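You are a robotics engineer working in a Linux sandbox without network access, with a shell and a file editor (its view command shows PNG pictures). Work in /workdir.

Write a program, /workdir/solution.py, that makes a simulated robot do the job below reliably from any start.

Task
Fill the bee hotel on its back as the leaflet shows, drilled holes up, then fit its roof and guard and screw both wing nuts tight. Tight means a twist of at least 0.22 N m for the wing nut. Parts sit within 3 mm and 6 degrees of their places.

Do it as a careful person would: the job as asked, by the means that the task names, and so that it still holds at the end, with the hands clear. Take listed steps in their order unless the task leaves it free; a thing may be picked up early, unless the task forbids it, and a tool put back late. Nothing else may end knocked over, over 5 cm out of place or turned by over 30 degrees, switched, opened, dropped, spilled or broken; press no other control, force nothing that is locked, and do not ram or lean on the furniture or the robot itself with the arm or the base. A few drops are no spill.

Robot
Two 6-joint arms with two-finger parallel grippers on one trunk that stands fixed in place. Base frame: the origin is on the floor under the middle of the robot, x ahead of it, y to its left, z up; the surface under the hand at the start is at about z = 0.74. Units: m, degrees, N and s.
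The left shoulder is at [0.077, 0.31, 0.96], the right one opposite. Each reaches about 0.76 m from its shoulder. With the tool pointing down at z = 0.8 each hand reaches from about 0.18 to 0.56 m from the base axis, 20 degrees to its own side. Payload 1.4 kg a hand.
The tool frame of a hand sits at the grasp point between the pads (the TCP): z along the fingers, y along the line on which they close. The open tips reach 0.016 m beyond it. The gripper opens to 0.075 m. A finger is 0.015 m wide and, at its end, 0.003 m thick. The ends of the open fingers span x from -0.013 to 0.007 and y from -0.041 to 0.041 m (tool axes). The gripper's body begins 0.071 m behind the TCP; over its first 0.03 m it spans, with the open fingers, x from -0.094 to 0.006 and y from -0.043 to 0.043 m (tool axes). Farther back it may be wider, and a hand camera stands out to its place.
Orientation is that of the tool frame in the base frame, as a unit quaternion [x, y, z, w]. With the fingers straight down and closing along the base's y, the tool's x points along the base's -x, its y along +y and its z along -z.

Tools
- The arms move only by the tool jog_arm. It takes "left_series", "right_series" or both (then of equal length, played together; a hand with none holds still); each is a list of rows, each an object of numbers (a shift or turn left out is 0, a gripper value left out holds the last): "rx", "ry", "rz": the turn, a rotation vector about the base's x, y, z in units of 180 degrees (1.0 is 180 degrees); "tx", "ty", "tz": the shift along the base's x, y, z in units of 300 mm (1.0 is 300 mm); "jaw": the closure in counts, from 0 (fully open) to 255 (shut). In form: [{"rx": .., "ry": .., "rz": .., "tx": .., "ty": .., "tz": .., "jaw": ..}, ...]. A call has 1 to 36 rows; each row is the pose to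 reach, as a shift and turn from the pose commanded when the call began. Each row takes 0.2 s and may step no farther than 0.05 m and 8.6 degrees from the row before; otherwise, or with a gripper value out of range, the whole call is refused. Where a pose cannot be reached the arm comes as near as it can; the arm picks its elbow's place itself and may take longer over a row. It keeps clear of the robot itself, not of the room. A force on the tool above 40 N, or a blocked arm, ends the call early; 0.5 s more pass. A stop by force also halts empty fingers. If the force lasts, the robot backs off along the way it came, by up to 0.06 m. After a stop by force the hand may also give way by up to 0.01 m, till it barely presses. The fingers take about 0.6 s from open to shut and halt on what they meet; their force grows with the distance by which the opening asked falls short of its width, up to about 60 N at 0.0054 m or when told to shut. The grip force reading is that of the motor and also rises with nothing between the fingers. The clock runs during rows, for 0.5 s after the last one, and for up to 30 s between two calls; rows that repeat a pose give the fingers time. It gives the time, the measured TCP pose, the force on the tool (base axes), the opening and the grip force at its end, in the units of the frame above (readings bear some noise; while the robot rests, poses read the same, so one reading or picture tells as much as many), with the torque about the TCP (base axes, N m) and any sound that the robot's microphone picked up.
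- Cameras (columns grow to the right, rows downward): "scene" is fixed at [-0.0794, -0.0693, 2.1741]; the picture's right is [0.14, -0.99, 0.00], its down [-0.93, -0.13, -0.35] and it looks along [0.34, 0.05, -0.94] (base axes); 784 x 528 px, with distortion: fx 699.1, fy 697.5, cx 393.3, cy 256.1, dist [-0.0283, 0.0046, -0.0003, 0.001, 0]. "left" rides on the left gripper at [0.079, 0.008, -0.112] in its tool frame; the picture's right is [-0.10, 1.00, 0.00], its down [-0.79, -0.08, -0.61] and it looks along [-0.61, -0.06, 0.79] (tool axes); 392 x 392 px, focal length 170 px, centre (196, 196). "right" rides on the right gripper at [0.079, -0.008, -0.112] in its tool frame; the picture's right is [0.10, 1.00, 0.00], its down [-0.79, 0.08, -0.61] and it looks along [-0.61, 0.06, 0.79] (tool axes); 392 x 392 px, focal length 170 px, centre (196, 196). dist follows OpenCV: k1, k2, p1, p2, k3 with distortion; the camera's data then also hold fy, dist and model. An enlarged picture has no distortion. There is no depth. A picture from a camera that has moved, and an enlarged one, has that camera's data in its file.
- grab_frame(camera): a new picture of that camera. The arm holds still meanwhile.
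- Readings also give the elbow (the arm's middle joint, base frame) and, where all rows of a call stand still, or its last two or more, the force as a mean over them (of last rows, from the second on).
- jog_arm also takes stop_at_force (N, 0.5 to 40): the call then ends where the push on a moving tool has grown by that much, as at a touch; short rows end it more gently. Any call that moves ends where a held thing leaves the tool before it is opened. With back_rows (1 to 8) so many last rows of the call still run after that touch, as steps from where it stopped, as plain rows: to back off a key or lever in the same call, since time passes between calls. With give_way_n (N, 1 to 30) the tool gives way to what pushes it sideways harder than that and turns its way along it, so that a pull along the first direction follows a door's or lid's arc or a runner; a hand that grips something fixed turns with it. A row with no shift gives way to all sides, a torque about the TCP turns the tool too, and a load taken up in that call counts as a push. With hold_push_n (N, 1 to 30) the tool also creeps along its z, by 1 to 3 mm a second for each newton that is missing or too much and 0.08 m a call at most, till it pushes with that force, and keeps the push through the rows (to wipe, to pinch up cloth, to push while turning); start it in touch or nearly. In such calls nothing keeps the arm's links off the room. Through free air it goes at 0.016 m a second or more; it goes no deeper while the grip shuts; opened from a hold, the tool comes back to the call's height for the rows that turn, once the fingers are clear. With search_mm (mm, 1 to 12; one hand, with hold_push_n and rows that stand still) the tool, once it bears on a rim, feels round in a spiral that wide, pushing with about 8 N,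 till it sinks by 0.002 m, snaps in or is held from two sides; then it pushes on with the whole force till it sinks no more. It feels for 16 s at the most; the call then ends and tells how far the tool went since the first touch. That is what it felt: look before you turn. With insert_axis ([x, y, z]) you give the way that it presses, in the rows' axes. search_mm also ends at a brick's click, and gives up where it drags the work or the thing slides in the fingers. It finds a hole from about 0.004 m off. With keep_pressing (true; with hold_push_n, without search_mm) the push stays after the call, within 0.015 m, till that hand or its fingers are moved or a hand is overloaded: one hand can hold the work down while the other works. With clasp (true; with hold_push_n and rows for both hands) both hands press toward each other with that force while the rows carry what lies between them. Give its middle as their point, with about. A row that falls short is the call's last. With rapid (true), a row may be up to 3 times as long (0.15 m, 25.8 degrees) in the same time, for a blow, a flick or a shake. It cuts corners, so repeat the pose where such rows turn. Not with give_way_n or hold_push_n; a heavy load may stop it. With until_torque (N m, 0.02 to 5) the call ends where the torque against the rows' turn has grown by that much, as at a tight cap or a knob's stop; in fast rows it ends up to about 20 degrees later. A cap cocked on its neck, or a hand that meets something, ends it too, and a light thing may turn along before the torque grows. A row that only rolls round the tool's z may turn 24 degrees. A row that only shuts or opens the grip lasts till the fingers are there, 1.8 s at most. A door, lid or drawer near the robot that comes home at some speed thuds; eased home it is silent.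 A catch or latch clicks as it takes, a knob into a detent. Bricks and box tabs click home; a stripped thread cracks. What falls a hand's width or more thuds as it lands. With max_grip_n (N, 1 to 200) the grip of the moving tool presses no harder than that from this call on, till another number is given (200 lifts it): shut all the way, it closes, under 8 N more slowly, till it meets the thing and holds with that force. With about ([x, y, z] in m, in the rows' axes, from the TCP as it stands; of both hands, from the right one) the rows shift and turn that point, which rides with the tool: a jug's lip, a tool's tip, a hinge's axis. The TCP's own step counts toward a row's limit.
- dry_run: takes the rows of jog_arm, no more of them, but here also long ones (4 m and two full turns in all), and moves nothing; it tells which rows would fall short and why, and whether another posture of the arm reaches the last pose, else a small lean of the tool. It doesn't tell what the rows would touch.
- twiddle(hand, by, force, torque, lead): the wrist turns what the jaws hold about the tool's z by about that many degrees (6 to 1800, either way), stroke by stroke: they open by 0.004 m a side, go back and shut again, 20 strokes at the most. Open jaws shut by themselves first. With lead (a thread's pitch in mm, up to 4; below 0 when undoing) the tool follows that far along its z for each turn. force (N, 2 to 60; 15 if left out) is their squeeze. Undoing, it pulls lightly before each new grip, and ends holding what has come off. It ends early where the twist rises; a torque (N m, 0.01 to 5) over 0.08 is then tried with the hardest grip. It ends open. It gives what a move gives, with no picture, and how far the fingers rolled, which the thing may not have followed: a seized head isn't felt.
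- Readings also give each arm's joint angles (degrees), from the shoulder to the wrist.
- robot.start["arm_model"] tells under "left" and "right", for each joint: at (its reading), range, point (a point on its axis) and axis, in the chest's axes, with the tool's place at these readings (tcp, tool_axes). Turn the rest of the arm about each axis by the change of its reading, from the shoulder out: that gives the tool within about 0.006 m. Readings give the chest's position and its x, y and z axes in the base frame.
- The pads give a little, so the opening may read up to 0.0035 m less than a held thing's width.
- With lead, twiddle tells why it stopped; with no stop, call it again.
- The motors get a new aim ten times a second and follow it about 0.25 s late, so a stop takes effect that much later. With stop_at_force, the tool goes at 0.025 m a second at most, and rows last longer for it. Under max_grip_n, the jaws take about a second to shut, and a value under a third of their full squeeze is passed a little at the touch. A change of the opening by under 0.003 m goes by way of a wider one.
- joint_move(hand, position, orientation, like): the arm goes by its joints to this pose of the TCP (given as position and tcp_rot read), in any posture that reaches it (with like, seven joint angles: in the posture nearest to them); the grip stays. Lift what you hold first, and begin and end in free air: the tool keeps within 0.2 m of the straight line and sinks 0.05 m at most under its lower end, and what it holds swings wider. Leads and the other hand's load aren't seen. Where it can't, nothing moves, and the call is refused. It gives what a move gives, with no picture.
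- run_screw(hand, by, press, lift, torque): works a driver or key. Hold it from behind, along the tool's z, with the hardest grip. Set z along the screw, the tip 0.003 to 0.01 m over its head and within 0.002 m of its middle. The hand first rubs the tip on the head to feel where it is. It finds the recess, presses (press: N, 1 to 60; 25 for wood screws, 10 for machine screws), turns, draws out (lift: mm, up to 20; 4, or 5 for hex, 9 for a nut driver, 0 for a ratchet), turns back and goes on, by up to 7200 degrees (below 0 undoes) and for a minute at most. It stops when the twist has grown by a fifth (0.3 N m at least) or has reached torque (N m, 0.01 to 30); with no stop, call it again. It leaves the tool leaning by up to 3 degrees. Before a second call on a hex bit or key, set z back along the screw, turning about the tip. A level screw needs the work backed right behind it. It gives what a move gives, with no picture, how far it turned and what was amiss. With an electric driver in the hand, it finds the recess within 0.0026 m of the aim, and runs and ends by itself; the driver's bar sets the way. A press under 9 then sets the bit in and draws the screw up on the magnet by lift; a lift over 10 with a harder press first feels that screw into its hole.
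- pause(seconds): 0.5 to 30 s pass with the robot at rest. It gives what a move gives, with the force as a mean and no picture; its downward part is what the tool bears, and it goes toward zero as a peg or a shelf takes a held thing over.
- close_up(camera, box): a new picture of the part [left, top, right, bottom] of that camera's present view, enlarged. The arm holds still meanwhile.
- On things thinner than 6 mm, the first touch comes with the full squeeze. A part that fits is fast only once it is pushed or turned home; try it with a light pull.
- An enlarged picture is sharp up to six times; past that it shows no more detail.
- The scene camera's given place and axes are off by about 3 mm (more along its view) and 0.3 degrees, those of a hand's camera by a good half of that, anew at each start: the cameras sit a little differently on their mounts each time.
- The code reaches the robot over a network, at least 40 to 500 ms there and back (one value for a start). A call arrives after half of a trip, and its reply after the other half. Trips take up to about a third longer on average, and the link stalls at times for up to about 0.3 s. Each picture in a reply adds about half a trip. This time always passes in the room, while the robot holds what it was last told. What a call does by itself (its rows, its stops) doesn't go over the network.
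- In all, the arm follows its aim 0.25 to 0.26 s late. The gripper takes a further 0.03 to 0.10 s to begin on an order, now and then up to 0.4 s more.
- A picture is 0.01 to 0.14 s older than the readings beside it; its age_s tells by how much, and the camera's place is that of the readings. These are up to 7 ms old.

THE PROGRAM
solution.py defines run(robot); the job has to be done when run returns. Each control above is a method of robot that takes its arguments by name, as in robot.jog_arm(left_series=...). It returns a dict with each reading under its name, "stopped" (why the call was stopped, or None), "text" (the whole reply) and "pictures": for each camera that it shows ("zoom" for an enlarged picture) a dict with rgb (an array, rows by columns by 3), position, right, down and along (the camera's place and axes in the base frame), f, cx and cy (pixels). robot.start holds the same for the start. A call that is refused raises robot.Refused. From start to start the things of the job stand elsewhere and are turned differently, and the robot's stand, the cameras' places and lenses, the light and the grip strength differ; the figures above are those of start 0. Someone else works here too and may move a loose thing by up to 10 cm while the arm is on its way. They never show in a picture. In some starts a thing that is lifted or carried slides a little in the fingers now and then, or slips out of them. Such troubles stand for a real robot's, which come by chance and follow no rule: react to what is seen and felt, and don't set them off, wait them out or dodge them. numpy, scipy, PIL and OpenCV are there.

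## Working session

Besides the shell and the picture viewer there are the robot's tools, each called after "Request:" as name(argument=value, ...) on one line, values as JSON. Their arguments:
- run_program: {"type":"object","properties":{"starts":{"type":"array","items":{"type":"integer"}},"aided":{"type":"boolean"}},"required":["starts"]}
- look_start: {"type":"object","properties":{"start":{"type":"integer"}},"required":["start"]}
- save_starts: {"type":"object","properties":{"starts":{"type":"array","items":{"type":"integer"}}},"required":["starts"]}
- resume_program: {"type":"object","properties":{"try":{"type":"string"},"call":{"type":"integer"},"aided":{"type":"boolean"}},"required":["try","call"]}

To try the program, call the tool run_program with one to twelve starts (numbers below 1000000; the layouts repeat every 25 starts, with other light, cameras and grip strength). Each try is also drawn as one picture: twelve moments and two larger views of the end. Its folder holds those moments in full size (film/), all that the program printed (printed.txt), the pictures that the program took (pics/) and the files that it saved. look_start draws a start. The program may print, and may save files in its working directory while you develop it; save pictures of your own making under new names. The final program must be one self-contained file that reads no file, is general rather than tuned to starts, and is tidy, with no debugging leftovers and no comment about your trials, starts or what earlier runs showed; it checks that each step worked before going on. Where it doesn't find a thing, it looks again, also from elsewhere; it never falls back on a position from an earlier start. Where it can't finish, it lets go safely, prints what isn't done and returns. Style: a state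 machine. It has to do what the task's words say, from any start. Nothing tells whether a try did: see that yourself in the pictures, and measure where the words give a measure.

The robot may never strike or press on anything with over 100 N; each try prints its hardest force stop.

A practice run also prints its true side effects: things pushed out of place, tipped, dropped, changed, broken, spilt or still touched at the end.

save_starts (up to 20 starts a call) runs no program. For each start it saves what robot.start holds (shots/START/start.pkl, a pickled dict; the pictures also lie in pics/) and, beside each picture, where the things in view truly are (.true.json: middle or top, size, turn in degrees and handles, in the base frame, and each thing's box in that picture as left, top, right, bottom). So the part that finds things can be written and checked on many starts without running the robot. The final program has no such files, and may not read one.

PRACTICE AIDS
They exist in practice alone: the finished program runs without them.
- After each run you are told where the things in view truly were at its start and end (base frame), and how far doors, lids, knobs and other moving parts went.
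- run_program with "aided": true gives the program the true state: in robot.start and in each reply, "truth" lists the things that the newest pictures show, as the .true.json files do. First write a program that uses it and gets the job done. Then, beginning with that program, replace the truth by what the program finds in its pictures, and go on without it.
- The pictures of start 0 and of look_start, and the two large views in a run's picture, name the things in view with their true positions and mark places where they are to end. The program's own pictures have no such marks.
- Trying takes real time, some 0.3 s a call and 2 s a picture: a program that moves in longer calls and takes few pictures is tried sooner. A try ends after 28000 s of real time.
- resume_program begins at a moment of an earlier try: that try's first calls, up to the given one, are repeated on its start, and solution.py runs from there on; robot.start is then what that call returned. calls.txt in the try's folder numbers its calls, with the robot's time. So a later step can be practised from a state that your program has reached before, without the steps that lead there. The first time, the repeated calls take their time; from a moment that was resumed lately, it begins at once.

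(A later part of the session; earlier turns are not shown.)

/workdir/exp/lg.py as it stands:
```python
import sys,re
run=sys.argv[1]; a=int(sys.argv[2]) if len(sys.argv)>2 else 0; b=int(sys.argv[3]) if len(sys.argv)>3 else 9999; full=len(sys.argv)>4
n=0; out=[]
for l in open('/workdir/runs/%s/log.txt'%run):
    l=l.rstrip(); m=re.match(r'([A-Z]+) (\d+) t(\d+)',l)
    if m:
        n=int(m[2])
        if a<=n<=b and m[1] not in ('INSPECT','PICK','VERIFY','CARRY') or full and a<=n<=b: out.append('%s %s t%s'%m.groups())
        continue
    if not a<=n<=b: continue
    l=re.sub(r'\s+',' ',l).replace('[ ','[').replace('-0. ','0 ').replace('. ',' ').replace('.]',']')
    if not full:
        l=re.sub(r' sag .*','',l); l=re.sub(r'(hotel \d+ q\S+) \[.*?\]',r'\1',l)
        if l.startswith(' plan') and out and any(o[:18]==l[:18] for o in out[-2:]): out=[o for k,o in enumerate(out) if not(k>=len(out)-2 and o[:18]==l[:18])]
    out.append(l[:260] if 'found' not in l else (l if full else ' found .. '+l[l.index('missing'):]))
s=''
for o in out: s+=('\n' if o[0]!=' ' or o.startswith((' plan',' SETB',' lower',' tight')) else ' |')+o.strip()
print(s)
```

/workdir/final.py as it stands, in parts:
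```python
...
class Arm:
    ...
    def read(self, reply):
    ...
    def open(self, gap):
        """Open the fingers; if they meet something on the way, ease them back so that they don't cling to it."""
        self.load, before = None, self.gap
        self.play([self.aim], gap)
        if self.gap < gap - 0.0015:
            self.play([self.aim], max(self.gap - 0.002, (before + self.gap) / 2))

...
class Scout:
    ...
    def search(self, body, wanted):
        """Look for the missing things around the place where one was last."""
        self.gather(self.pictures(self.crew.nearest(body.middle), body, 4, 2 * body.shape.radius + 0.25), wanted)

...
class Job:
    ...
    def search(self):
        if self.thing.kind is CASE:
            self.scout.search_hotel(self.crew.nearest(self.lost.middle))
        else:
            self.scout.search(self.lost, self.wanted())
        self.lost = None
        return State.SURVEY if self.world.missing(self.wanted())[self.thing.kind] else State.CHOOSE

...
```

```bash
cd /workdir && ls runs/038_start305/ov | sed -n 8,40p | tr '\n' ' '; cat exp/ov.py; python exp/ov.py 038_start305 330 3 158_load 165_load 171_load 165_side 171_side 177_side
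```

```text
0145_again1.jpg 0148_glance.jpg 0154_hotel.jpg 0158_load.jpg 0161_hotel.jpg 0165_load.jpg 0165_side.jpg 0167_hotel.jpg 0171_load.jpg 0171_side.jpg 0173_hotel.jpg 0177_load.jpg 0177_side.jpg 0179_hotel.jpg 0183_load.jpg 0183_side.jpg 0185_hotel.jpg 0189_load.jpg 0189_side.jpg 0191_hotel.jpg 0195_load.jpg 0195_side.jpg 0197_hotel.jpg 0201_load.jpg 0201_side.jpg 0203_hotel.jpg 0207_load.jpg 0207_side.jpg 0209_hotel.jpg 0213_load.jpg 0213_side.jpg 0215_hotel.jpg 0219_load.jpg import sys,glob,cv2,numpy as np
run=sys.argv[1]; size=int(sys.argv[2]); cols=int(sys.argv[3]); ims=[]
for a in sys.argv[4:]:
    r=run
    if ':' in a: r,a=a.split(':')
    n,_,tag=a.partition('_')
    for f in sorted(glob.glob('/workdir/runs/%s/ov/%04d_%s*.jpg'%(r,int(n),tag))):
        im=cv2.imread(f); k=size/max(im.shape[:2]); im=cv2.resize(im,None,fx=k,fy=k,interpolation=cv2.INTER_AREA); cv2.putText(im,f.split('/')[-1][:-4],(3,14),0,.5,(0,255,255),1); ims.append(im)
h=max(i.shape[0] for i in ims); w=max(i.shape[1] for i in ims); W=np.zeros((h*((len(ims)+cols-1)//cols),w*min(cols,len(ims)),3),np.uint8)
for k,i in enumerate(ims): W[k//cols*h:k//cols*h+i.shape[0],k%cols*w:k%cols*w+i.shape[1]]=i
cv2.imwrite('/workdir/v/a.png',W)
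```

View /workdir/v/a.png

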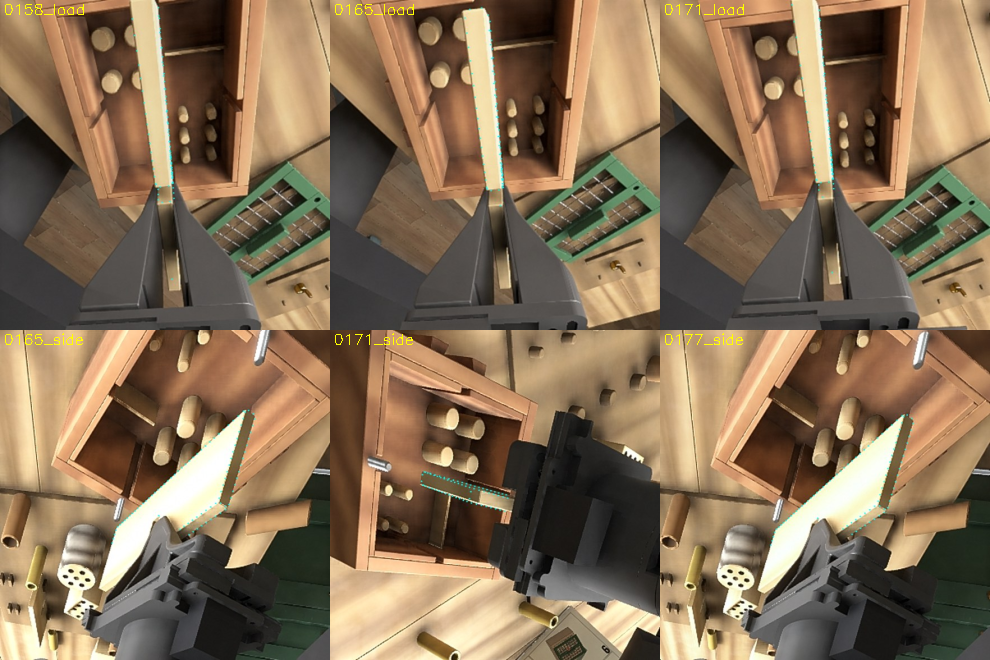

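```bash
cd /workdir && cat > exp/t94.py <<'E'
import glob,re,collections
rows=[]
for f in sorted(glob.glob('/workdir/runs/03[248]_start*/log.txt')):
    name=f.split('/')[-2]; L=open(f).read().split('\n'); step=None
    for i,l in enumerate(L):
        m=re.match(r'[A-Z_]+ (\d+) .*#(\d+)',l)
        if m: step=int(m.group(2)); n=int(m.group(1))
        m=re.search(r'side q([\d.]+).*across ([\d.]+)',l)
        if m or 'side NONE' in l:
            nx=L[i+1]
            lo=next((x for x in L[i+1:i+12] if 'lower' in x or re.match('[A-Z]',x)),'')
            rows.append((name,n,step,float(m.group(2)) if m else -1,'SLID' in nx,nx[nx.find('both'):][:60] if 'both' in nx else nx[nx.find('load'):][:60],lo.count('w('),'STUCK' in lo,'lower' in lo))
kinds={0:'long',1:'short',**{k:'cane' for k in range(2,8)},**{k:'tube' for k in range(8,12)},12:'block',13:'block',14:'log',15:'roof',16:'guard',17:'nut',18:'nut'}
c=collections.defaultdict(list)
for r in rows:
    if r[0]=='038_start305': continue
    c[kinds[r[2]],'none' if r[3]<0 else '<.15' if r[3]<.15 else '<.3' if r[3]<.3 else '>.3'].append(r)
for k in sorted(c): v=c[k]; print(k,len(v),'slid',sum(r[4] for r in v),'wiggled',sum(r[6]>0 for r in v),'stuck',sum(r[7] for r in v),'replan',sum(not r[8] for r in v))
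for r in rows:
    if r[0]!='038_start305' and (r[4] and r[2] in (0,1,15,16) or r[7]): print(*r)
E
python exp/t94.py
```

```text
('block', '>.3') 69 slid 29 wiggled 21 stuck 0 replan 3
('cane', '<.15') 2 slid 1 wiggled 0 stuck 0 replan 0
('cane', '<.3') 12 slid 5 wiggled 1 stuck 0 replan 0
('cane', '>.3') 196 slid 96 wiggled 13 stuck 0 replan 0
('guard', '>.3') 25 slid 1 wiggled 8 stuck 0 replan 0
('guard', 'none') 3 slid 0 wiggled 0 stuck 0 replan 0
('log', '<.15') 1 slid 0 wiggled 0 stuck 0 replan 0
('log', '<.3') 2 slid 1 wiggled 0 stuck 0 replan 0
('log', '>.3') 36 slid 16 wiggled 0 stuck 0 replan 3
('long', '>.3') 48 slid 25 wiggled 16 stuck 3 replan 10
('long', 'none') 3 slid 1 wiggled 2 stuck 1 replan 1
('nut', '<.3') 2 slid 0 wiggled 1 stuck 0 replan 0
('nut', '>.3') 74 slid 40 wiggled 23 stuck 0 replan 18
('roof', '<.15') 1 slid 1 wiggled 0 stuck 0 replan 0
('roof', '>.3') 39 slid 18 wiggled 17 stuck 9 replan 3
('short', '>.3') 38 slid 11 wiggled 12 stuck 1 replan 3
('tube', '<.15') 1 slid 1 wiggled 1 stuck 1 replan 0
('tube', '<.3') 3 slid 1 wiggled 2 stuck 2 replan 0
('tube', '>.3') 159 slid 80 wiggled 33 stuck 25 replan 3
032_start100 177 0 0.8 True both q0.86 [-0.5 -0.1 -2.6 -0.3 -0.2 -0.2] SLID foot [  1.2  0 False True
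032_start101 208 1 0.81 True both q0.84 [-3.   0.3  2.3 -0.1 -3.8 -0.1] SLID foot [-1.6   0 False False
032_start101 214 1 0.71 True both q0.83 [ 0.5  0.  -1.3 -0.  -0.3  0.1] SLID foot [-1.8   0 False True
032_start102 170 0 0.43 True both q0.90 [ 9.3  0.7 -3.5  0.4  8.3  0.2] SLID foot [ -8.6  0 False False
032_start102 176 0 0.43 True both q0.86 [-6.4  0.1 -1.4 -0.1 -6.7 -0.1] SLID foot [  6.1  0 False False
032_start102 182 0 0.42 True both q0.86 [ 5.4  0.1 -1.5  0.1  4.1 -0.1] SLID foot [ -4.5  0 False False
032_start102 191 0 0.43 True both q0.82 [ 0.9 -0.  -2.3  0.1 -0.6  0. ] SLID foot [ -0.7  6 True True
032_start102 221 0 0.37 True both q0.82 [-10.2  -1.5   5.4   0.2  -5.8  -0. ] SLID foot [ 0 False False
032_start103 172 0 0.71 True both q0.85 [-0.1 -0.3 -2.3 -0.1  0.4 -0.1] SLID foot [  5.2  0 False True
032_start103 710 15 0.86 True both q0.58 [ 5.7  0.5 -5.  -0.3  7.5  0.3] SLID foot [ 4.3   0 False False
032_start103 815 15 0.85 True both q0.80 [-2.4 -0.3 -5.6  0.6 -0.3 -0.2] SLID foot [-4.2   4 False True
032_start104 597 8 0.81 True both q0.76 [ 1.4 -0.1  4.  -0.1  0.9  0. ] SLID foot [ 2.2 - 5 True True
032_start104 622 8 0.71 False both q0.78 [ 3.   0.4 -1.5 -0.4  3.   0.1]  foot [-4.2 -2.4  4 True True
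032_start104 655 8 0.42 False both q0.73 [ 0.  -0.  -0.1  0.1 -0.1 -0. ]  foot [ 0.6 -1.2  4 True True
032_start104 655 8 0.41 True both q0.77 [-0.6 -0.   2.3 -0.1 -1.   0. ] SLID foot [ 0.9 - 4 True True
032_start104 683 8 0.83 True both q0.87 [ 2.3 -0.6 -0.9  0.5  2.9 -0.2] SLID foot [ 0.  - 4 True True
032_start104 724 8 0.7 True both q0.84 [-1.4  0.3  1.2 -0.5  0.3 -0.1] SLID foot [ 0.7 - 4 True True
032_start104 751 8 0.23 False both q0.80 [-0.5 -0.3 -0.2  0.3 -0.6  0.1]  foot [-3.8  1.1  4 True True
032_start104 796 8 0.81 True both q0.74 [ 0.9 -0.4 -0.7  0.3  0.3 -0.1] SLID foot [ 3.3 - 4 True True
032_start104 823 8 0.7 False both q0.81 [ 1.8  0.5 -1.  -0.5  1.9  0.1]  foot [-4.4 -1.8  4 True True
032_start104 847 8 0.82 False both q0.86 [ 0.4 -0.1 -0.1  0.1  0.6 -0. ]  foot [ 2.  -2.1  4 True True
032_start104 888 8 0.41 False both q0.70 [ 0.   0.1  0.1 -0.2  0.1  0.1]  foot [-1.  -3.   4 True True
032_start104 915 8 0.71 False both q0.84 [ 0.3 -0.1 -0.   0.1  0.4 -0. ]  foot [-1.1 -2.   4 True True
032_start104 959 8 0.71 True both q0.86 [-1.5  0.1  1.6 -0.3  0.  -0. ] SLID foot [ 3.7 - 4 True True
032_start104 986 8 0.22 False both q0.86 [-1.  -0.1 -0.3  0.2 -1.1  0. ]  foot [-4.5 -1.   4 True True
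032_start105 153 0 -1 False load q0.81 [-0.8 -1.3 -0.6 -0.5  0.1 -0. ]  foot [ -1.7   1. 9 True True
032_start105 189 0 0.38 True both q0.63 [13.4 -1.4 -8.4 -0.6 15.3  0.3] SLID foot [-11.3  0 False False
032_start105 195 0 0.38 True both q0.91 [ 0.9  0.1 -4.2  0.5  3.2 -0.1] SLID foot [ -0.2  1 False True
032_start105 230 1 0.8 True both q0.91 [ 0.8 -1.   0.5 -0.1  0.6 -0.1] SLID foot [-4.1 - 1 False True
032_start105 793 15 0.63 True both q0.86 [ 1.2  1.1 -2.6 -0.1  0.1  0. ] SLID foot [ 0.7 - 5 True True
032_start105 822 15 0.63 True both q0.87 [-0.  -0.4  0.   0.3  0.1  0. ] SLID foot [-1.1   5 True True
032_start105 850 15 0.63 True both q0.83 [ 0.8  0.2 -1.1 -0.1  0.7 -0.2] SLID foot [-2.3 - 4 True True
032_start105 876 15 0.63 False both q0.77 [-0.2 -0.4  0.6  0.3 -0.2  0. ]  foot [-1.  -1.3  4 True True
032_start107 130 0 0.38 True both q0.92 [ 1.4 -1.1 -1.5  0.6  0.2  0.1] SLID foot [ -2.7  0 False True
032_start107 631 15 0.72 True both q0.80 [ 2.1  0.7 -2.2  0.  -0.6 -0.3] SLID foot [ -2.1  5 False True
032_start40 391 1 0.77 True both q0.85 [-2.7 -0.1  2.  -0.  -0.3 -0.2] SLID foot [ 3.    0 False True
032_start40 654 8 0.78 True both q0.64 [ 0.  -0.7 -4.4  0.3 -1.  -0.1] SLID foot [  6.8  4 True True
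032_start40 654 8 0.78 False both q0.65 [ 0.   0.1 -0.1 -0.  -0.   0. ]  foot [ 2.6 -3.5  4 True True
032_start40 654 8 0.67 True both q0.73 [-0.3 -0.   1.8 -0.1  1.   0.1] SLID foot [-3.1 - 4 True True
032_start40 881 8 0.42 True both q0.67 [ 0.8 -0.7 -1.7  0.2  0.   0. ] SLID foot [ 5.5 - 4 True True
032_start40 881 8 0.43 True both q0.78 [-1.3  0.4  2.  -0.5 -0.1 -0.2] SLID foot [ 1.6 - 4 True True
032_start40 919 8 0.82 True both q0.70 [-0.5  0.   1.1 -0.1  0.  -0.1] SLID foot [ 3.    4 True True
032_start40 979 8 0.69 True both q0.70 [-0.1  0.1  1.7 -0.1  1.   0. ] SLID foot [-1.9 - 4 True True
032_start40 1004 8 0.79 False both q0.21 [ 1.3  0.1 -0.6 -0.2  1.1  0.1]  foot [ -6.3 -10. 4 True True
032_start40 1069 8 0.81 True both q0.71 [-0.4 -0.7  1.5  0.2  0.2  0.1] SLID foot [-1.5 - 4 True True
032_start40 1115 8 0.79 True both q0.73 [ 0.8 -0.3 -3.  -0.2 -0.8  0.1] SLID foot [ 2.5 - 4 True True
032_start40 1115 8 0.8 True both q0.76 [-0.1  0.   1.  -0.1  0.6  0. ] SLID foot [ 2.2 - 4 True True
032_start40 1164 8 0.02 True both q0.78 [-1.4 -1.   2.5  0.4  0.5  0.1] SLID foot [ 1.7 - 4 True True
032_start40 1209 8 0.69 True both q0.66 [ 0.6 -0.8 -1.2  0.2  1.6 -0.1] SLID foot [ 5.3 - 4 True True
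032_start40 1254 8 0.68 True both q0.72 [ 1.   0.3 -1.1 -0.7  0.4  0.4] SLID foot [  5.3  4 True True
032_start42 190 0 0.39 True both q0.87 [ 0.4  0.9 -3.9  0.  -0.7  0.2] SLID foot [  2.   0 False True
032_start42 659 15 0.84 True both q0.68 [ 2.   1.  -4.2  0.5  0.8 -0.2] SLID foot [ 2.6 - 6 True True
032_start45 665 15 0.86 False both q0.79 [ 0.6  1.4  0.3 -0.2 -0.6 -0.3]  foot [ 1.2 -1.5  4 True True
032_start45 691 15 0.86 False both q0.75 [ 0.6  0.2 -0.7 -0.2  0.4 -0.1]  foot [ 1.4  0.6  5 True True
032_start45 716 15 0.86 False both q0.75 [ 0.6 -0.2 -0.4  0.1  0.4  0. ]  foot [ 1.4  1.2  4 True True
034_start125 756 15 0.77 True both q0.83 [ 0.5  0.5 -0.8  0.2  0.7  0.2] SLID foot [ 1.4   0 False True
034_start128 171 0 0.71 True both q0.79 [ 0.7  0.3 -2.5 -0.3 -0.1 -0.1] SLID foot [  7.9  0 False True
034_start129 154 0 0.39 False both q0.93 [ 1.   0.1 -0.6  0.5  0.4  0.4]  foot [ -1.7  -7. 4 True True
034_start129 182 0 0.4 True both q0.87 [ 7.2  0.3 -3.6 -0.4  9.3 -0. ] SLID foot [ -7.3  0 False False
034_start133 232 1 0.81 True both q0.78 [-1.9  0.7 -0.1 -0.5 -3.7 -0.1] SLID foot [-2.  - 0 False False
034_start133 726 15 0.65 True both q0.81 [-3.5  0.5  3.3 -0.1 -4.1 -0.3] SLID foot [ 2.9 - 0 False True
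034_start155 154 0 -1 True load q0.87 [11.3 -1.3 -7.8  0.9  8.7  0.2] SLID foot [  6.9  0 False False
034_start156 776 15 0.33 True both q0.86 [ 0.7  1.5 -5.5 -0.3  0.6 -0.7] SLID foot [ -1.6  0 False True
034_start160 714 15 0.37 True both q0.71 [-10.1   1.2   2.6  -0.   -5.7  -0.3] SLID foot [ 0 False False
034_start160 721 15 0.04 True both q0.77 [-0.8  0.5 -1.4 -0.6 -1.6  0.3] SLID foot [ 0.3   0 False True
034_start63 176 0 0.41 True both q0.86 [ 1.1 -0.4 -3.  -0.   0.7 -0. ] SLID foot [ -2.3  0 False True
034_start63 209 1 0.73 False both q0.91 [ 0.1  0.2  0.3 -0.5 -0.2 -0.1]  foot [ 3.5  0.5  4 True True
034_start95 173 0 0.42 True both q0.81 [ 1.1 -0.9 -3.3 -0.   0.3  0. ] SLID foot [ -3.1  0 False True
034_start95 207 1 0.8 True both q0.86 [-3.2 -0.8  3.4 -0.7 -3.3 -0.2] SLID foot [-0.3   0 False False
038_start301 150 0 0.43 True both q0.79 [ 1.1  0.3  2.6 -0.1  1.1 -0.2] SLID foot [  1.8  0 False True
038_start301 645 15 0.87 True both q0.80 [ 3.7  1.1 -4.1  0.2  0.9 -0.1] SLID foot [ 4.6 - 0 False True
038_start302 173 0 0.42 True both q0.93 [ 9.7 -0.9 -3.4  0.8  8.1  0.3] SLID foot [ -8.4  0 False False
038_start302 179 0 0.43 True both q0.89 [-7.2  0.1 -1.6 -0.2 -7.5 -0.3] SLID foot [  8.4  0 False False
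038_start302 185 0 0.44 True both q0.94 [ 4.   0.1 -3.2  0.2  2.4  0. ] SLID foot [ -1.4  6 True True
038_start302 215 0 0.37 True both q0.89 [-7.4 -0.3  7.1 -1.  -4.4 -0.3] SLID foot [ -6.   0 False False
038_start302 721 15 0.87 True both q0.86 [-0.5  2.  -0.5  0.1 -0.6 -0.2] SLID foot [-4.7   0 False True
038_start303 221 1 0.8 True both q0.87 [ 0.4 -1.3  1.1 -0.4  0.7 -0.1] SLID foot [-3.1 - 0 False True
038_start303 660 15 0.86 True both q0.79 [ 4.7  1.6  6.2  0.1  1.1 -0.4] SLID foot [ 0.6 - 0 False True
038_start304 152 0 0.41 True both q0.70 [ 0.3 -1.2 -2.8 -0.   0.3  0.1] SLID foot [ -3.2  0 False True
038_start304 687 15 0.33 True both q0.59 [-1.1  0.8 -3.4 -0.  -0.3  0. ] SLID foot [ 0.2   0 False True
038_start307 620 15 0.73 True both q0.77 [ 0.5  1.2 -0.6 -0.1 -1.3 -0.5] SLID foot [ 0.3 - 6 True True
038_start310 151 0 0.37 True both q0.86 [-1.1 -1.3 -1.9  0.2  0.1  0.1] SLID foot [ -6.2  1 False True
038_start310 190 1 0.8 True both q0.86 [ 1.4 -1.1  1.1 -0.7  0.6 -0. ] SLID foot [-4.6 - 0 False True
038_start310 688 15 0.36 True both q0.66 [-11.6   1.5   2.   -0.2  -7.2   0.1] SLID foot [ 0 False False
038_start311 153 0 0.41 True both q0.87 [ 1.5 -1.8 -2.9  0.4  0.2 -0.1] SLID foot [ -1.6  1 False True
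038_start311 188 1 0.81 True both q0.91 [-0.4 -1.6  1.9 -0.6  0.1 -0.1] SLID foot [-1.8 - 0 False True
038_start311 695 16 0.41 True both q0.84 [ 0.8  1.8  0.1  0.6 -0.1 -0.2] SLID foot [ 4.3   1 False True
038_start313 179 0 0.42 True both q0.89 [ 0.2 -1.3 -1.1 -0.2  0.4 -0. ] SLID foot [ -3.6  1 False True
038_start315 211 1 0.79 True both q0.91 [-2.7  0.3  3.4 -0.2 -0.7 -0.1] SLID foot [ 2.3   1 False True
038_start317 188 0 0.4 True both q0.87 [ 1.2 -0.5  0.2  0.   0.4 -0.1] SLID foot [  4.2  0 False True
038_start317 224 1 0.81 True both q0.88 [-2.6 -0.8  2.8 -0.6 -3.4 -0.2] SLID foot [-1.2   0 False True
038_start317 661 15 0.85 True both q0.76 [ 0.6  1.6 -1.4  0.4  0.4  0. ] SLID foot [ 0.3 - 0 False True
```

```bash
cd /workdir && python exp/lg.py 038_start302 150 260 full | cut -c1-420; echo; python exp/lg.py 038_start302 600 660 | cut -c1-420
```

```text
CARRY 153 t268 |load q0.86 [0.7 2.4 0.3 -0.4 0 0 ]
CHOOSE 160 t281
plan l long divider (0.604 0.393 0.777) yaw 90 tilt 0 r0.55 lean 13 skew 7 gap 30 -> place lean 10 cost 4.2 0.3s
INSPECT 160 t281 |again 165 q0.94 2 [-0.5 -0.2 0.5 0 0.1 0.1]
plan l long divider (0.604 0.393 0.777) yaw 90 tilt 0 r0.55 lean 12 skew 7 gap 30 -> place lean 10 cost 4.3 0.0s
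PICK 165 t294 |glance 169 q0.94 [-0.2 1.1 0.2 -0.3 0.2 0.1] |grasp 173 [-1.2 -0.8 -2.6 0.3 0.4 -0.1] gap 7.0 of 7.8 sag [0.2 0.2 -0.4 0.2 0.1 0.2]
CARRY 173 t313 |side q0.85 [-1.8 1.8 -1.1 0.3 0.1 0.2] across 0.42 |hotel 175 q0.85 [2.6 -2.9 1.8 -0.2 0 0 ] both q0.93 [9.7 -0.9 -3.4 0.8 8.1 0.3] SLID foot [-8.4 -6.1 115.5]
CARRY 179 t327 |side q0.84 [-2.4 2 -1.4 0.5 0 0.2] across 0.43 |hotel 181 q0.87 [0.6 -0.1 -0.2 -0.2 0 0.1] both q0.89 [-7.2 0.1 -1.6 -0.2 -7.5 -0.3] SLID foot [8.4 -0.3 112.4]
CARRY 185 t340 |side q0.83 [-1.7 1.7 -0.9 0.4 0 0.2] across 0.44 |hotel 187 q0.84 [-0.7 0.4 -0.1 0.2 0.1 0 ] both q0.94 [4 0.1 -3.2 0.2 2.4 0 ] SLID foot [-1.4 3.1 115.5] |hotel 193 q0.87 [0.1 -1 0.3 -0.1 -0.1 0 ] load q0.95 [0.2 -0.1 -0.2 0 0 0.1] foot [1.2 0.8 90.3] |hotel 196 q0.86 [-0.4 0 0 0 0.1 0 ] load q0.95 [0.3 0 -0.2 0 0 0 ] foot [0.4 2.6 92.3]
lower 213 goal 0 STUCK (-0.9 -0.2 83) w(1.3 1.1 83) (1.4 1.6 82) w(3.0 4.8 79) (1.7 4.7 71) (1.9 5.7 61) w(1.6 4.3 61) (0.5 5.8 61) w(1.7 3.8 61) (1.7 5.3 61) w(0.2 4.2 61) (0.2 5.5 61) w(1.9 5.5 62) (1.8 5.5 61) (-1.1 1.6 94)
SETBACK 213 Setback the long divider did not go in
RECOVER 213 t425
CARRY 215 t427 |side q0.84 [-1.5 2.4 -0.5 0.2 0.2 0 ] across 0.37 |hotel 217 q0.89 [0.1 0.3 -0.8 0.2 -0.2 0.1] both q0.89 [-7.4 -0.3 7.1 -1 -4.4 -0.3] SLID foot [-6 -1.4 104.1]
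CARRY 221 t444 |side q0.86 [-1.2 2.1 -0.3 0.1 0.4 0.1] across 0.38 |hotel 223 q0.89 [0.3 -0.5 0 0 -0.1 -0.2] both q0.86 [0 0 -0.2 -0.1 -0.2 0.1] foot [-0.6 -1.4 110.8] |hotel 229 q0.89 [-0.8 0.2 -0.1 0 0 0 ] load q0.83 [-0.1 0 0 0 0.1 0 ] foot [0.2 1.9 92.6] |hotel 232 q0.89 [0.4 -0.1 0.1 -0.1 0 0 ] load q0.80 [0 0 0.1 0 0 0 ] foot [0.8 -1 89.8]
lower 238 goal 0 ok (0.2 -1.0 73) (-0.0 -0.3 53) (0.0 -0.9 32) (0.1 -1.2 10) (0.2 -0.8 -1)
VERIFY 241 t480 |hotel 243 q0.88 [-0.5 0.5 0.3 0 0.1 0 ] |part 244 q0.95 [0.7 -0.4 -0.5 -0.3 -0.6 0.1]
CHOOSE 244 t481
plan l short divider (0.549 0.392 0.777) yaw 90 tilt 0 r0.50 lean 0 skew 0 gap 30 -> place lean 0 cost 1.5 0.0s
INSPECT 244 t481 |again 248 q0.88 2 [1.1 -0.1 0.5 0 0.1 0 ]
plan l short divider (0.550 0.392 0.777) yaw 90 tilt 0 r0.50 lean 0 skew 0 gap 30 -> place lean 0 cost 1.5 0.0s
PICK 248 t491 |glance 251 q0.85 [0.1 1.7 1.1 0.3 0 0.3] |grasp 254 [-1.2 -0.8 -0.1 -0.2 0.2 0 ] gap 7.1 of 7.8 sag [-0.1 0.1 -0.2 0.1 0 -0.1]
CARRY 254 t505 |side q0.90 [0.2 2.8 -1.2 0.3 -0.3 0.3] across 0.81 |hotel 256 q0.84 [-0.9 -0.1 0.2 -0.1 0.4 -0.2] both q0.88 [-0.7 -0.6 -0.4 -0.1 0.3 -0.1] foot [1.5 0.3 92.7] |hotel 262 q0.85 [0.3 -0.7 0.4 0 -0.2 -0.1] load q0.81 [0.4 0 -0.3 0.1 0.4 0 ] foot [0.1 -1.4 71.2] |hotel 265 q0.82 [-0.5 1.2 -0.3 0.1 0.2 0.1] load q0.79 [0.3 -0.1 -0.3 0.1 0.3 0.1] foot [-0.1 1.6 71.2]
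lower 270 goal 0 ok (0.2 -0.4 53) (0.1 -0.4 30) (0.1 0.5 10) (0.0 0.1 0)

 |hotel 605 q0.92 |part 606 q0.81 [0.4 0.2 -1.2 -0.3 -0.5 0 ]
CHOOSE 606 t1165 |again 610 q0.92 2 [-1.3 0 0.6 0.2 0.1 0.4]
plan l drilled block (0.566 0.590 0.770) yaw 55 tilt 1 r0.58 lean 14 skew 14 gap 51 -> place lean 0 cost 7.2 0.1s |glance 613 q0.86 [-0.3 -1 0.7 0.1 0.1 0.2] |! 616 stopped in row 3 (left hand): the held thing left the tool; the commanded pose is now the measured one |grasp 617 [0.2 -1.1 -1.3 -0.2 0.2 0.2] gap 29.2 of 28.8
SETBACK 617 Setback stopped in row 3 (left hand): the held thing left the tool; the commanded pose is now the measured one
RECOVER 617 t1192 |jump 620 left [-0.3 0.2 0.3 0.2 -0.1 0 ] |jump 623 right [0.3 -0.7 0.9 -0.1 -0.2 -0.1] |side q0.93 [0.7 2.3 -2.2 -0.1 -0.2 0 ] across 0.82 |hotel 622 q0.94 both q0.77 [-1.1 3.6 6 -3.3 0.7 0.4] SLID foot [-3.2 1.7 84 ] |hotel 629 q0.93 load q0.75 [-0.1 -0.1 0.2 0 0 0.3] foot [-0.3 1.2 71.6] |hotel 632 q0.93 load q0.75 [0 0 0.2 -0.1 0 0.3] foot [0.4 0.9 71.1]
lower 637 goal 16 ok (0.2 -1.5 53) (0.3 -0.3 32) (0.3 -0.4 17) (0.2 -0.5 13) |hotel 642 q0.92 |part 643 q0.94 [0.1 1.2 1.4 0.1 -0.3 -0.2]
CHOOSE 643 t1234 |again 647 q0.94 2 [0 1.2 0.4 0.1 -0.1 0.3]
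plan l drilled block (0.668 0.325 0.769) yaw 139 tilt 0 r0.61 lean 33 skew 14 gap 51 -> place lean 30 cost 11.7 0.2s |glance 651 q0.91 [-0.8 0.4 1.3 0.1 0.1 0.1] |grasp 655 [0.1 0.1 1.1 -0.2 -0.2 0 ] gap 28.2 of 28.8 |side q0.95 [0.1 1.7 -3.3 -0.2 -0.1 -0.1] across 0.81 |hotel 657 q0.87 both q0.84 [1.3 0.6 3.4 -1.4 0.3 0.6] SLID foot [0.6 0.8 88.6] |hotel 663 q0.89 load q0.86 [0 0 0.4 -0.1 0.2 0 ] foot [-0.3 1.5 70.3
lower 671 goal 16 ok (0.4 -1.5 52) (0.3 -1.3 30) (0.4 -1.8 16) (0.4 -1.6 12)
```

```bash
cd /workdir && python exp/ov.py 038_start302 330 3 179_load 185_load 191_load 179_side 185_side 191_side; for r in 034_start155 034_start129 032_start105 032_start102; do echo == $r; grep -B6 -A14 -m1 "both.*SLID\|load.*SLID" runs/$r/log.txt | grep "plan\|grasp\|SLID\|both\|lower" | cut -c1-200; done
```

```text
== 034_start155
    grasp 154 [ 0.4 -2.4  1.1  0.2 -0.2 -0.2] gap 7.1 of 7.8 sag [ 0.1 -0.1  0.1 -0.2 -0.  -0.1]
    hotel 156 q0.79 [ 2.1  1.8  2.9 -0.7 -0.1  0.1] load q0.87 [11.3 -1.3 -7.8  0.9  8.7  0.2] SLID foot [  6.9   5.4 112.5]
    hotel 163 q0.80 [-0.4  1.1 -0.7  0.3  0.1  0.1] both q0.83 [-1.  -1.3 -1.5 -0.2 -0.2  0. ]  foot [-14.1  -3.2 106.6]
    lower 186 goal 0 ok (0.1 -0.2 72) (0.7 -1.2 59) w(-0.9 1.4 55) (-0.2 0.9 51) (-0.4 0.2 30) (-0.2 0.9 9) (0.3 1.0 -0)
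== 034_start129
    lower 180 goal 0 STUCK (-1.5 0.0 71) (0.1 1.1 56) (1.7 1.7 54) (3.8 2.1 45) w(3.9 0.9 47) (3.4 1.3 45) w(4.7 0.9 46) (3.6 1.5 45) w(3.9 -0.1 46) (3.2 1.3 45) w(4.8 0.7 46) (3.3 1.8 45) (1.1 -0.8 8
    hotel 184 q0.85 [ 0.5  0.5  0.1  0.  -0.   0.1] both q0.87 [ 7.2  0.3 -3.6 -0.4  9.3 -0. ] SLID foot [ -7.3  -0.6 111.9]
    hotel 190 q0.87 [-1.  -0.  -0.3 -0.1  0.1  0. ] both q0.88 [ 0.2  0.  -0.3  0.1  0.1 -0.1]  foot [ -1.5  -0.6 110.8]
    lower 207 goal 0 ok (-0.4 0.9 74) (-1.1 0.2 70) (-0.3 1.1 54) (-0.3 1.1 51) (-0.4 1.3 28) (-0.7 1.3 5) (-0.2 1.3 -0)
    plan l short divider (0.553 0.394 0.776) yaw 90 tilt 0 r0.50 lean 7 skew 7 gap 30 -> place lean 1 cost 3.5 0.0s
    plan l short divider (0.550 0.394 0.777) yaw 90 tilt 1 r0.50 lean 7 skew 7 gap 30 -> place lean 1 cost 3.5 0.0s
== 032_start105
    lower 187 goal 0 STUCK (4.0 0.6 76) (1.8 0.2 67) w(1.9 -0.4 69) (3.3 -1.2 65) w(-0.2 -1.1 67) (3.5 -2.1 64) w(-2.4 -4.1 60) (-1.8 -4.5 51) (0.8 -6.0 44) w(-0.5 -5.2 45) (1.8 -6.3 40) w(-1.5 -6.5 4
    hotel 191 q0.81 [ 1.1 -0.7 -0.9  0.  -0.1  0.3] both q0.63 [13.4 -1.4 -8.4 -0.6 15.3  0.3] SLID foot [-11.3   0.5 117.3]
    hotel 197 q0.86 [-0.8 -0.  -0.1  0.4 -0.1 -0.1] both q0.91 [ 0.9  0.1 -4.2  0.5  3.2 -0.1] SLID foot [ -0.2  -1.2 114.7]
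    lower 214 goal 0 ok (0.8 0.3 72) (0.5 -0.8 58) w(1.5 0.8 51) (1.1 0.3 51) (0.7 -0.1 30) (0.7 -0.4 8) (0.7 -0.3 -1)
    plan l short divider (0.549 0.342 0.776) yaw 90 tilt 0 r0.49 lean 10 skew 0 gap 30 -> place lean 10 cost 1.8 0.0s
    plan l short divider (0.550 0.343 0.775) yaw 90 tilt 0 r0.49 lean 10 skew 0 gap 30 -> place lean 10 cost 1.8 0.0s
== 032_start102
    plan l nesting tube (0.343 0.065 0.769) yaw 0 tilt 0 r0.37 lean 5 skew 0 gap 46 -> spot (0.45 0.32) yaw 0 tilt 0 lean 5 cost 9.1 0.4s
    grasp 130 [-0.2 -0.2  0.   0.   0.   0. ] gap 21.9 of 24.0 sag [ 0.1 -0.  -0.1  0.   0.   0.1]
     load q0.76 [-1.1  0.3  2.3 -0.2  0.8  0. ] SLID 
    plan r case (0.478 0.046 0.787) yaw -103 tilt 0 r0.54 lean 10 skew 0 gap 38 -> spot (0.41 0.06) yaw -120 tilt 0 lean 10 cost 11.2 0.2s
    plan r case (0.479 0.045 0.787) yaw -103 tilt 0 r0.54 lean 10 skew 0 gap 38 -> spot (0.41 0.06) yaw -120 tilt 0 lean 10 cost 11.2 0.2s
    grasp 151 [ 0.4 -0.5  0.7 -0.1 -0.1 -0.2] gap 15.7 of 15.7 sag [ 0.1 -0.1  0.1 -0.  -0.   0. ]
    plan l long divider (0.604 0.394 0.777) yaw 90 tilt 0 r0.55 lean 12 skew 7 gap 30 -> place lean 10 cost 4.4 0.1s
```

View /workdir/v/a.png

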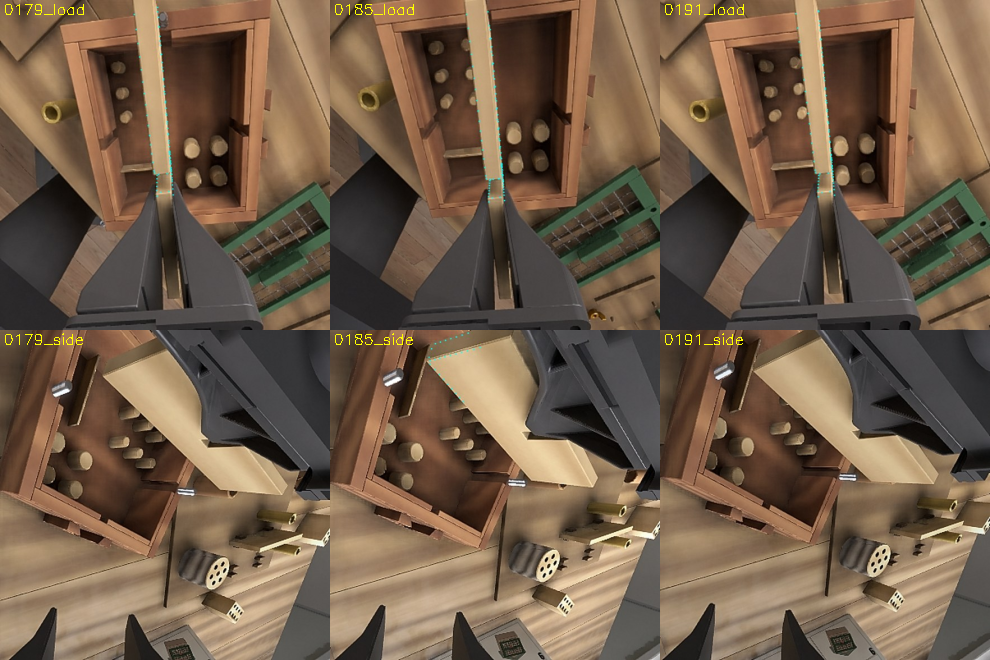

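```bash
cd /workdir && cat src/fit.py && grep -n "def hides" -A22 src/shape.py && grep -n "def body" -B1 -A6 src/arm.py && grep -n "def hand_shape\|def finger\|def wrist_shape\|def hand_spheres" -A16 src/things.py src/arm.py
```

```text
from cam import *

EDGE_SHARING = 4


def spread(across, up, tilt, spin, axes=np.eye(3), pivot=np.zeros(3)):
    """How well a pose is known beforehand, as an information matrix.

    The figures are metres and degrees along the given axes, and hold for the point at `pivot` from its origin."""
    sigma = np.concatenate([np.broadcast_to(across, 2), [up], np.radians([*np.broadcast_to(tilt, 2), spin])])
    frame = np.kron(np.eye(2), axes)
    frame[3:, :3] = np.cross(pivot, axes.T).T
    return frame @ np.diag(sigma ** -2.0) @ frame.T


class Fit(Body):
    """A shape laid on its edges in pictures: `quality` is the share of them that were met, `seen` the share in view."""

    def __init__(self, shape, T, quality=0.0, seen=0.0, information=None):
        super().__init__(shape, T)
        self.quality, self.seen, self.information = quality, seen, information


def visible_edges(view, body, others):
    """The body's edge points and directions that the picture can show, and their share of all that face the eye."""
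    eye = body.local(view.eye)
    points, tangents = body.shape.edges(eye)
    facing = body.shape.entry(eye, points, -0.0003) >= 1
    sight = (points - eye) / np.linalg.norm(points - eye, axis=1)[:, None]
    facing &= np.abs((sight * tangents).sum(1)) < 0.97
    points, tangents = points[facing], tangents[facing]
    world = apply(body.T, points)
    shown = view.shows(world, others)
    return points[shown], tangents[shown], float(shown.mean())


def edge_peaks(view, uv, normals, reach):
    """Along each normal: the offsets of the sharp edges within reach, and how much each one counts."""
    steps = np.arange(-reach - 3, reach + 3.01, 0.5, dtype=np.float32)
    along = np.stack([normals[:, 1], -normals[:, 0]], 1)
    grid = (uv[:, None] + normals[:, None] * steps[None, :, None]).astype(np.float32)
    slopes = []
    for k in (-1.3, 1.3):
        line = cv2.remap(view.tone, grid + (k * along[:, None]).astype(np.float32), None, cv2.INTER_LINEAR,
                         borderMode=cv2.BORDER_REPLICATE)
        slopes.append(line[:, 2:] - line[:, :-2])
    slope = np.sqrt(np.maximum((slopes[0] * slopes[1]).sum(2), 0))
    before, here, after = slope[:, 3:-5], slope[:, 4:-4], slope[:, 5:-3]
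    sharp = np.maximum(here - 0.6 * np.minimum(slope[:, :-8], slope[:, 8:]), 0) * ((here >= after) & (here > before))
    offsets = steps[5:-5] + 0.25 * np.clip((before - after) / np.minimum(before - 2 * here + after, -1e-9), -1, 1)
    best = np.argsort(-sharp, axis=1)[:, :4]
    sharp = np.take_along_axis(sharp, best, 1)
    return np.take_along_axis(offsets, best, 1), sharp ** 2 / (sharp ** 2 + 0.014 ** 2) * (1 + np.minimum(sharp, 0.1) * 3)


def fit_edges(views, shape, guess, prior, reach, others=(), start=None, slack=0.0):
    """Move the shape from its guessed pose, by up to about `reach` metres, onto the edges in the pictures.

    `slack` is the distance, or for each picture one, by which it may be off to the side."""
    T, asides = guess if start is None else start, np.zeros(2 * len(views))
    belief = np.eye(6 + len(asides))
    belief[:6, :6] = prior
    for stage in (1.0, 0.5, 0.0):
        rows, offsets, weights, widths, seen = [], [], [], [], 0.0
        for k, (view, loose) in enumerate(zip(views, np.broadcast_to(slack, len(views)))):
            points, tangents, share = visible_edges(view, Body(shape, T), others)
            seen = max(seen, share)
            if len(points) < 4:
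                continue
            world = apply(T, points)
            uv, normals, pull = view.across(world, tangents @ T[:3, :3].T)
            scale = np.median(np.linalg.norm(pull, axis=1))
            finest = math.hypot(0.75, 0.25 * loose * scale)
            pixels = float(np.clip(stage * reach * scale, 3 * finest, 24))
            found = edge_peaks(view, uv + loose * scale * asides[2 * k:2 * k + 2], normals, round(pixels))
            own = np.zeros((len(uv), len(asides)))
            own[:, 2 * k:2 * k + 2] = loose * scale * normals
            rows.append(np.hstack([pull, np.cross(world - T[:3, 3], pull), own]))
            offsets.append(found[0])
            weights.append(found[1])
            widths.append(np.tile([pixels, finest], (len(uv), 1)))
        if not rows:
            return Fit(shape, T)
        rows, offsets, weights, widths = (np.concatenate(a) for a in (rows, offsets, weights, widths))
        step, back = np.zeros(len(belief)), np.append(difference(guess, T), -asides)
        for narrow in (0.6, 0.45, 0.3, 0.22, 0.15):
            sigma = np.maximum(widths[:, 0] * narrow, widths[:, 1])
            votes = weights * np.exp(-0.5 * ((offsets - (rows @ step)[:, None]) / sigma[:, None]) ** 2)
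            total = votes.sum(1)
            trust = total / (total + 0.25) / sigma ** 2 / EDGE_SHARING
            information = rows.T @ (rows * trust[:, None])
            target = (votes * offsets).sum(1) / (total + 1e-9)
            step = np.linalg.solve(information + belief, rows.T @ (trust * target) + belief @ back)
        T, asides = nudged(T, step[:6]), asides + step[6:]
    return Fit(shape, T, float(np.minimum(votes.max(1), 1).mean()), seen, information[:6, :6])


def sweep(view, body, others, reach):
    """The body's pose after the level shift, within reach, that lays its edges best on the picture's."""
    points, tangents, _ = visible_edges(view, body, others)
    if len(points) < 8:
        return body.T
    world = apply(body.T, points)
    uv, normals, pull = view.across(world, tangents @ body.T[:3, :3].T)
    step = max(reach / 12, 1.2 / np.median(np.linalg.norm(pull, axis=1)))
    steps = np.arange(-int(reach / step), int(reach / step) + 1) * step
    shifts = np.array([(x, y, 0) for x in steps for y in steps])
    grid = view.project(world + shifts[:, None]).astype(np.float32)
    soft = cv2.GaussianBlur(view.tone, (0, 0), 0.5 * step * np.median(np.linalg.norm(pull, axis=1)))
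    dx, dy = (cv2.remap(cv2.Sobel(soft, cv2.CV_32F, *order, scale=0.25), grid, None, cv2.INTER_LINEAR)
              for order in ((1, 0), (0, 1)))
    across = ((dx * normals[:, :1] + dy * normals[:, 1:]) ** 2).sum(2)
    total = (dx * dx + dy * dy).sum(2)
    score = ((2 * across - total) / (total + 0.03 ** 2)).mean(1) - 0.03 * (shifts ** 2).sum(1) / reach ** 2
    return shifted(body.T, shifts[np.argmax(score)])
138:    def hides(self, eye, points, grow):
139-        return self.shape.entry(self.local(eye), self.local(points), grow) < 1
81-    @property
82:    def body(self):
83-        return Body(hand_shape(round(self.gap * 1000)), self.T)
84-
85-    def tool(self, q):
86-        return shifted(forward(self.side, q + self.offsets + wrist_play(q + self.offsets)), self.shift)
87-
88-    def joints(self, T):
src/things.py:157:def hand_shape(gap_mm):
src/things.py-158-    """The fingers, each a thin tip on a thick root, and the gripper's body, in the tool frame."""
src/things.py-159-    s = Shape()
src/things.py-160-    for side in (-1, 1):
src/things.py-161-        for pair in zip(FINGER, FINGER[1:]):
src/things.py-162-            s.solid([(x, side * (gap_mm / 2000 + y), z) for z, x0, x1, thick in pair for x in (x0, x1) for y in (0, thick)])
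src/things.py-163-    s.box(-0.094, 0.009, -0.06, 0.06, -0.2, -0.061, False)
src/things.py-164-    return s
src/things.py-165-
src/things.py-166-
src/things.py-167-@functools.lru_cache(None)
src/things.py:168:def hand_spheres(gap_mm, camera_side):
src/things.py-169-    """Balls that fill the hand, as rows of x, y, z and radius in the tool frame."""
src/things.py-170-    rows, table = [], np.array(FINGER)[::-1].T
src/things.py-171-    for z in (0.0147, 0.01, 0.004, -0.003, -0.011, -0.02, -0.03, -0.042, -0.054):
src/things.py-172-        x0, x1, thick = (np.interp(z, table[0], column) for column in table[1:])
src/things.py-173-        for x in np.linspace(x0 + thick / 2, x1 - thick / 2, round((x1 - x0) / max(0.004, 1.2 * thick)) + 1):
src/things.py-174-            rows += [(x, side * (gap_mm / 2000 + thick / 2), z, thick / 2) for side in (-1, 1)]
src/things.py-175-    rows += [(x, y, -0.076, 0.02) for x in (-0.08, -0.056, -0.032, -0.008) for y in (-0.032, -0.011, 0.011, 0.032)]
src/things.py-176-    rows += [(-0.08, 0, -0.103, 0.018)] + [(x, 0, -0.128, 0.01) for x in (0.01, 0.035, 0.06)]
src/things.py-177-    rows += [(-0.044, 0, z, 0.04) for z in (-0.11, -0.14, -0.17, -0.2, -0.24)]
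src/things.py-178-    return np.array(rows + [(0.087, camera_side * 0.008, -0.124, 0.019)])
src/things.py-179-
src/things.py-180-
src/things.py:181:def wrist_shape():
src/things.py-182-    """The room that a hand takes behind its fingers, with its camera and a margin."""
src/things.py-183-    s = Shape()
src/things.py-184-    s.box(-0.11, 0.025, -0.07, 0.07, -0.3, -0.05, False)
src/things.py-185-    s.box(0, 0.12, -0.035, 0.035, -0.16, -0.09, False)
src/things.py-186-    return s
src/things.py-187-
src/things.py-188-
src/things.py-189-def counter_shape():
src/things.py-190-    """The kitchen counter at the table's front left corner, in the tray's frame."""
src/things.py-191-    s = Shape()
src/things.py-192-    s.box(-0.8, TABLE_FRONT + 0.002, TABLE_LEFT - 0.018, 0.95, 0, 0.172, False)
src/things.py-193-    return s
src/things.py-194-
src/things.py-195-
src/things.py-196-def trunk_shape():
src/things.py-197-    s = Shape()
```

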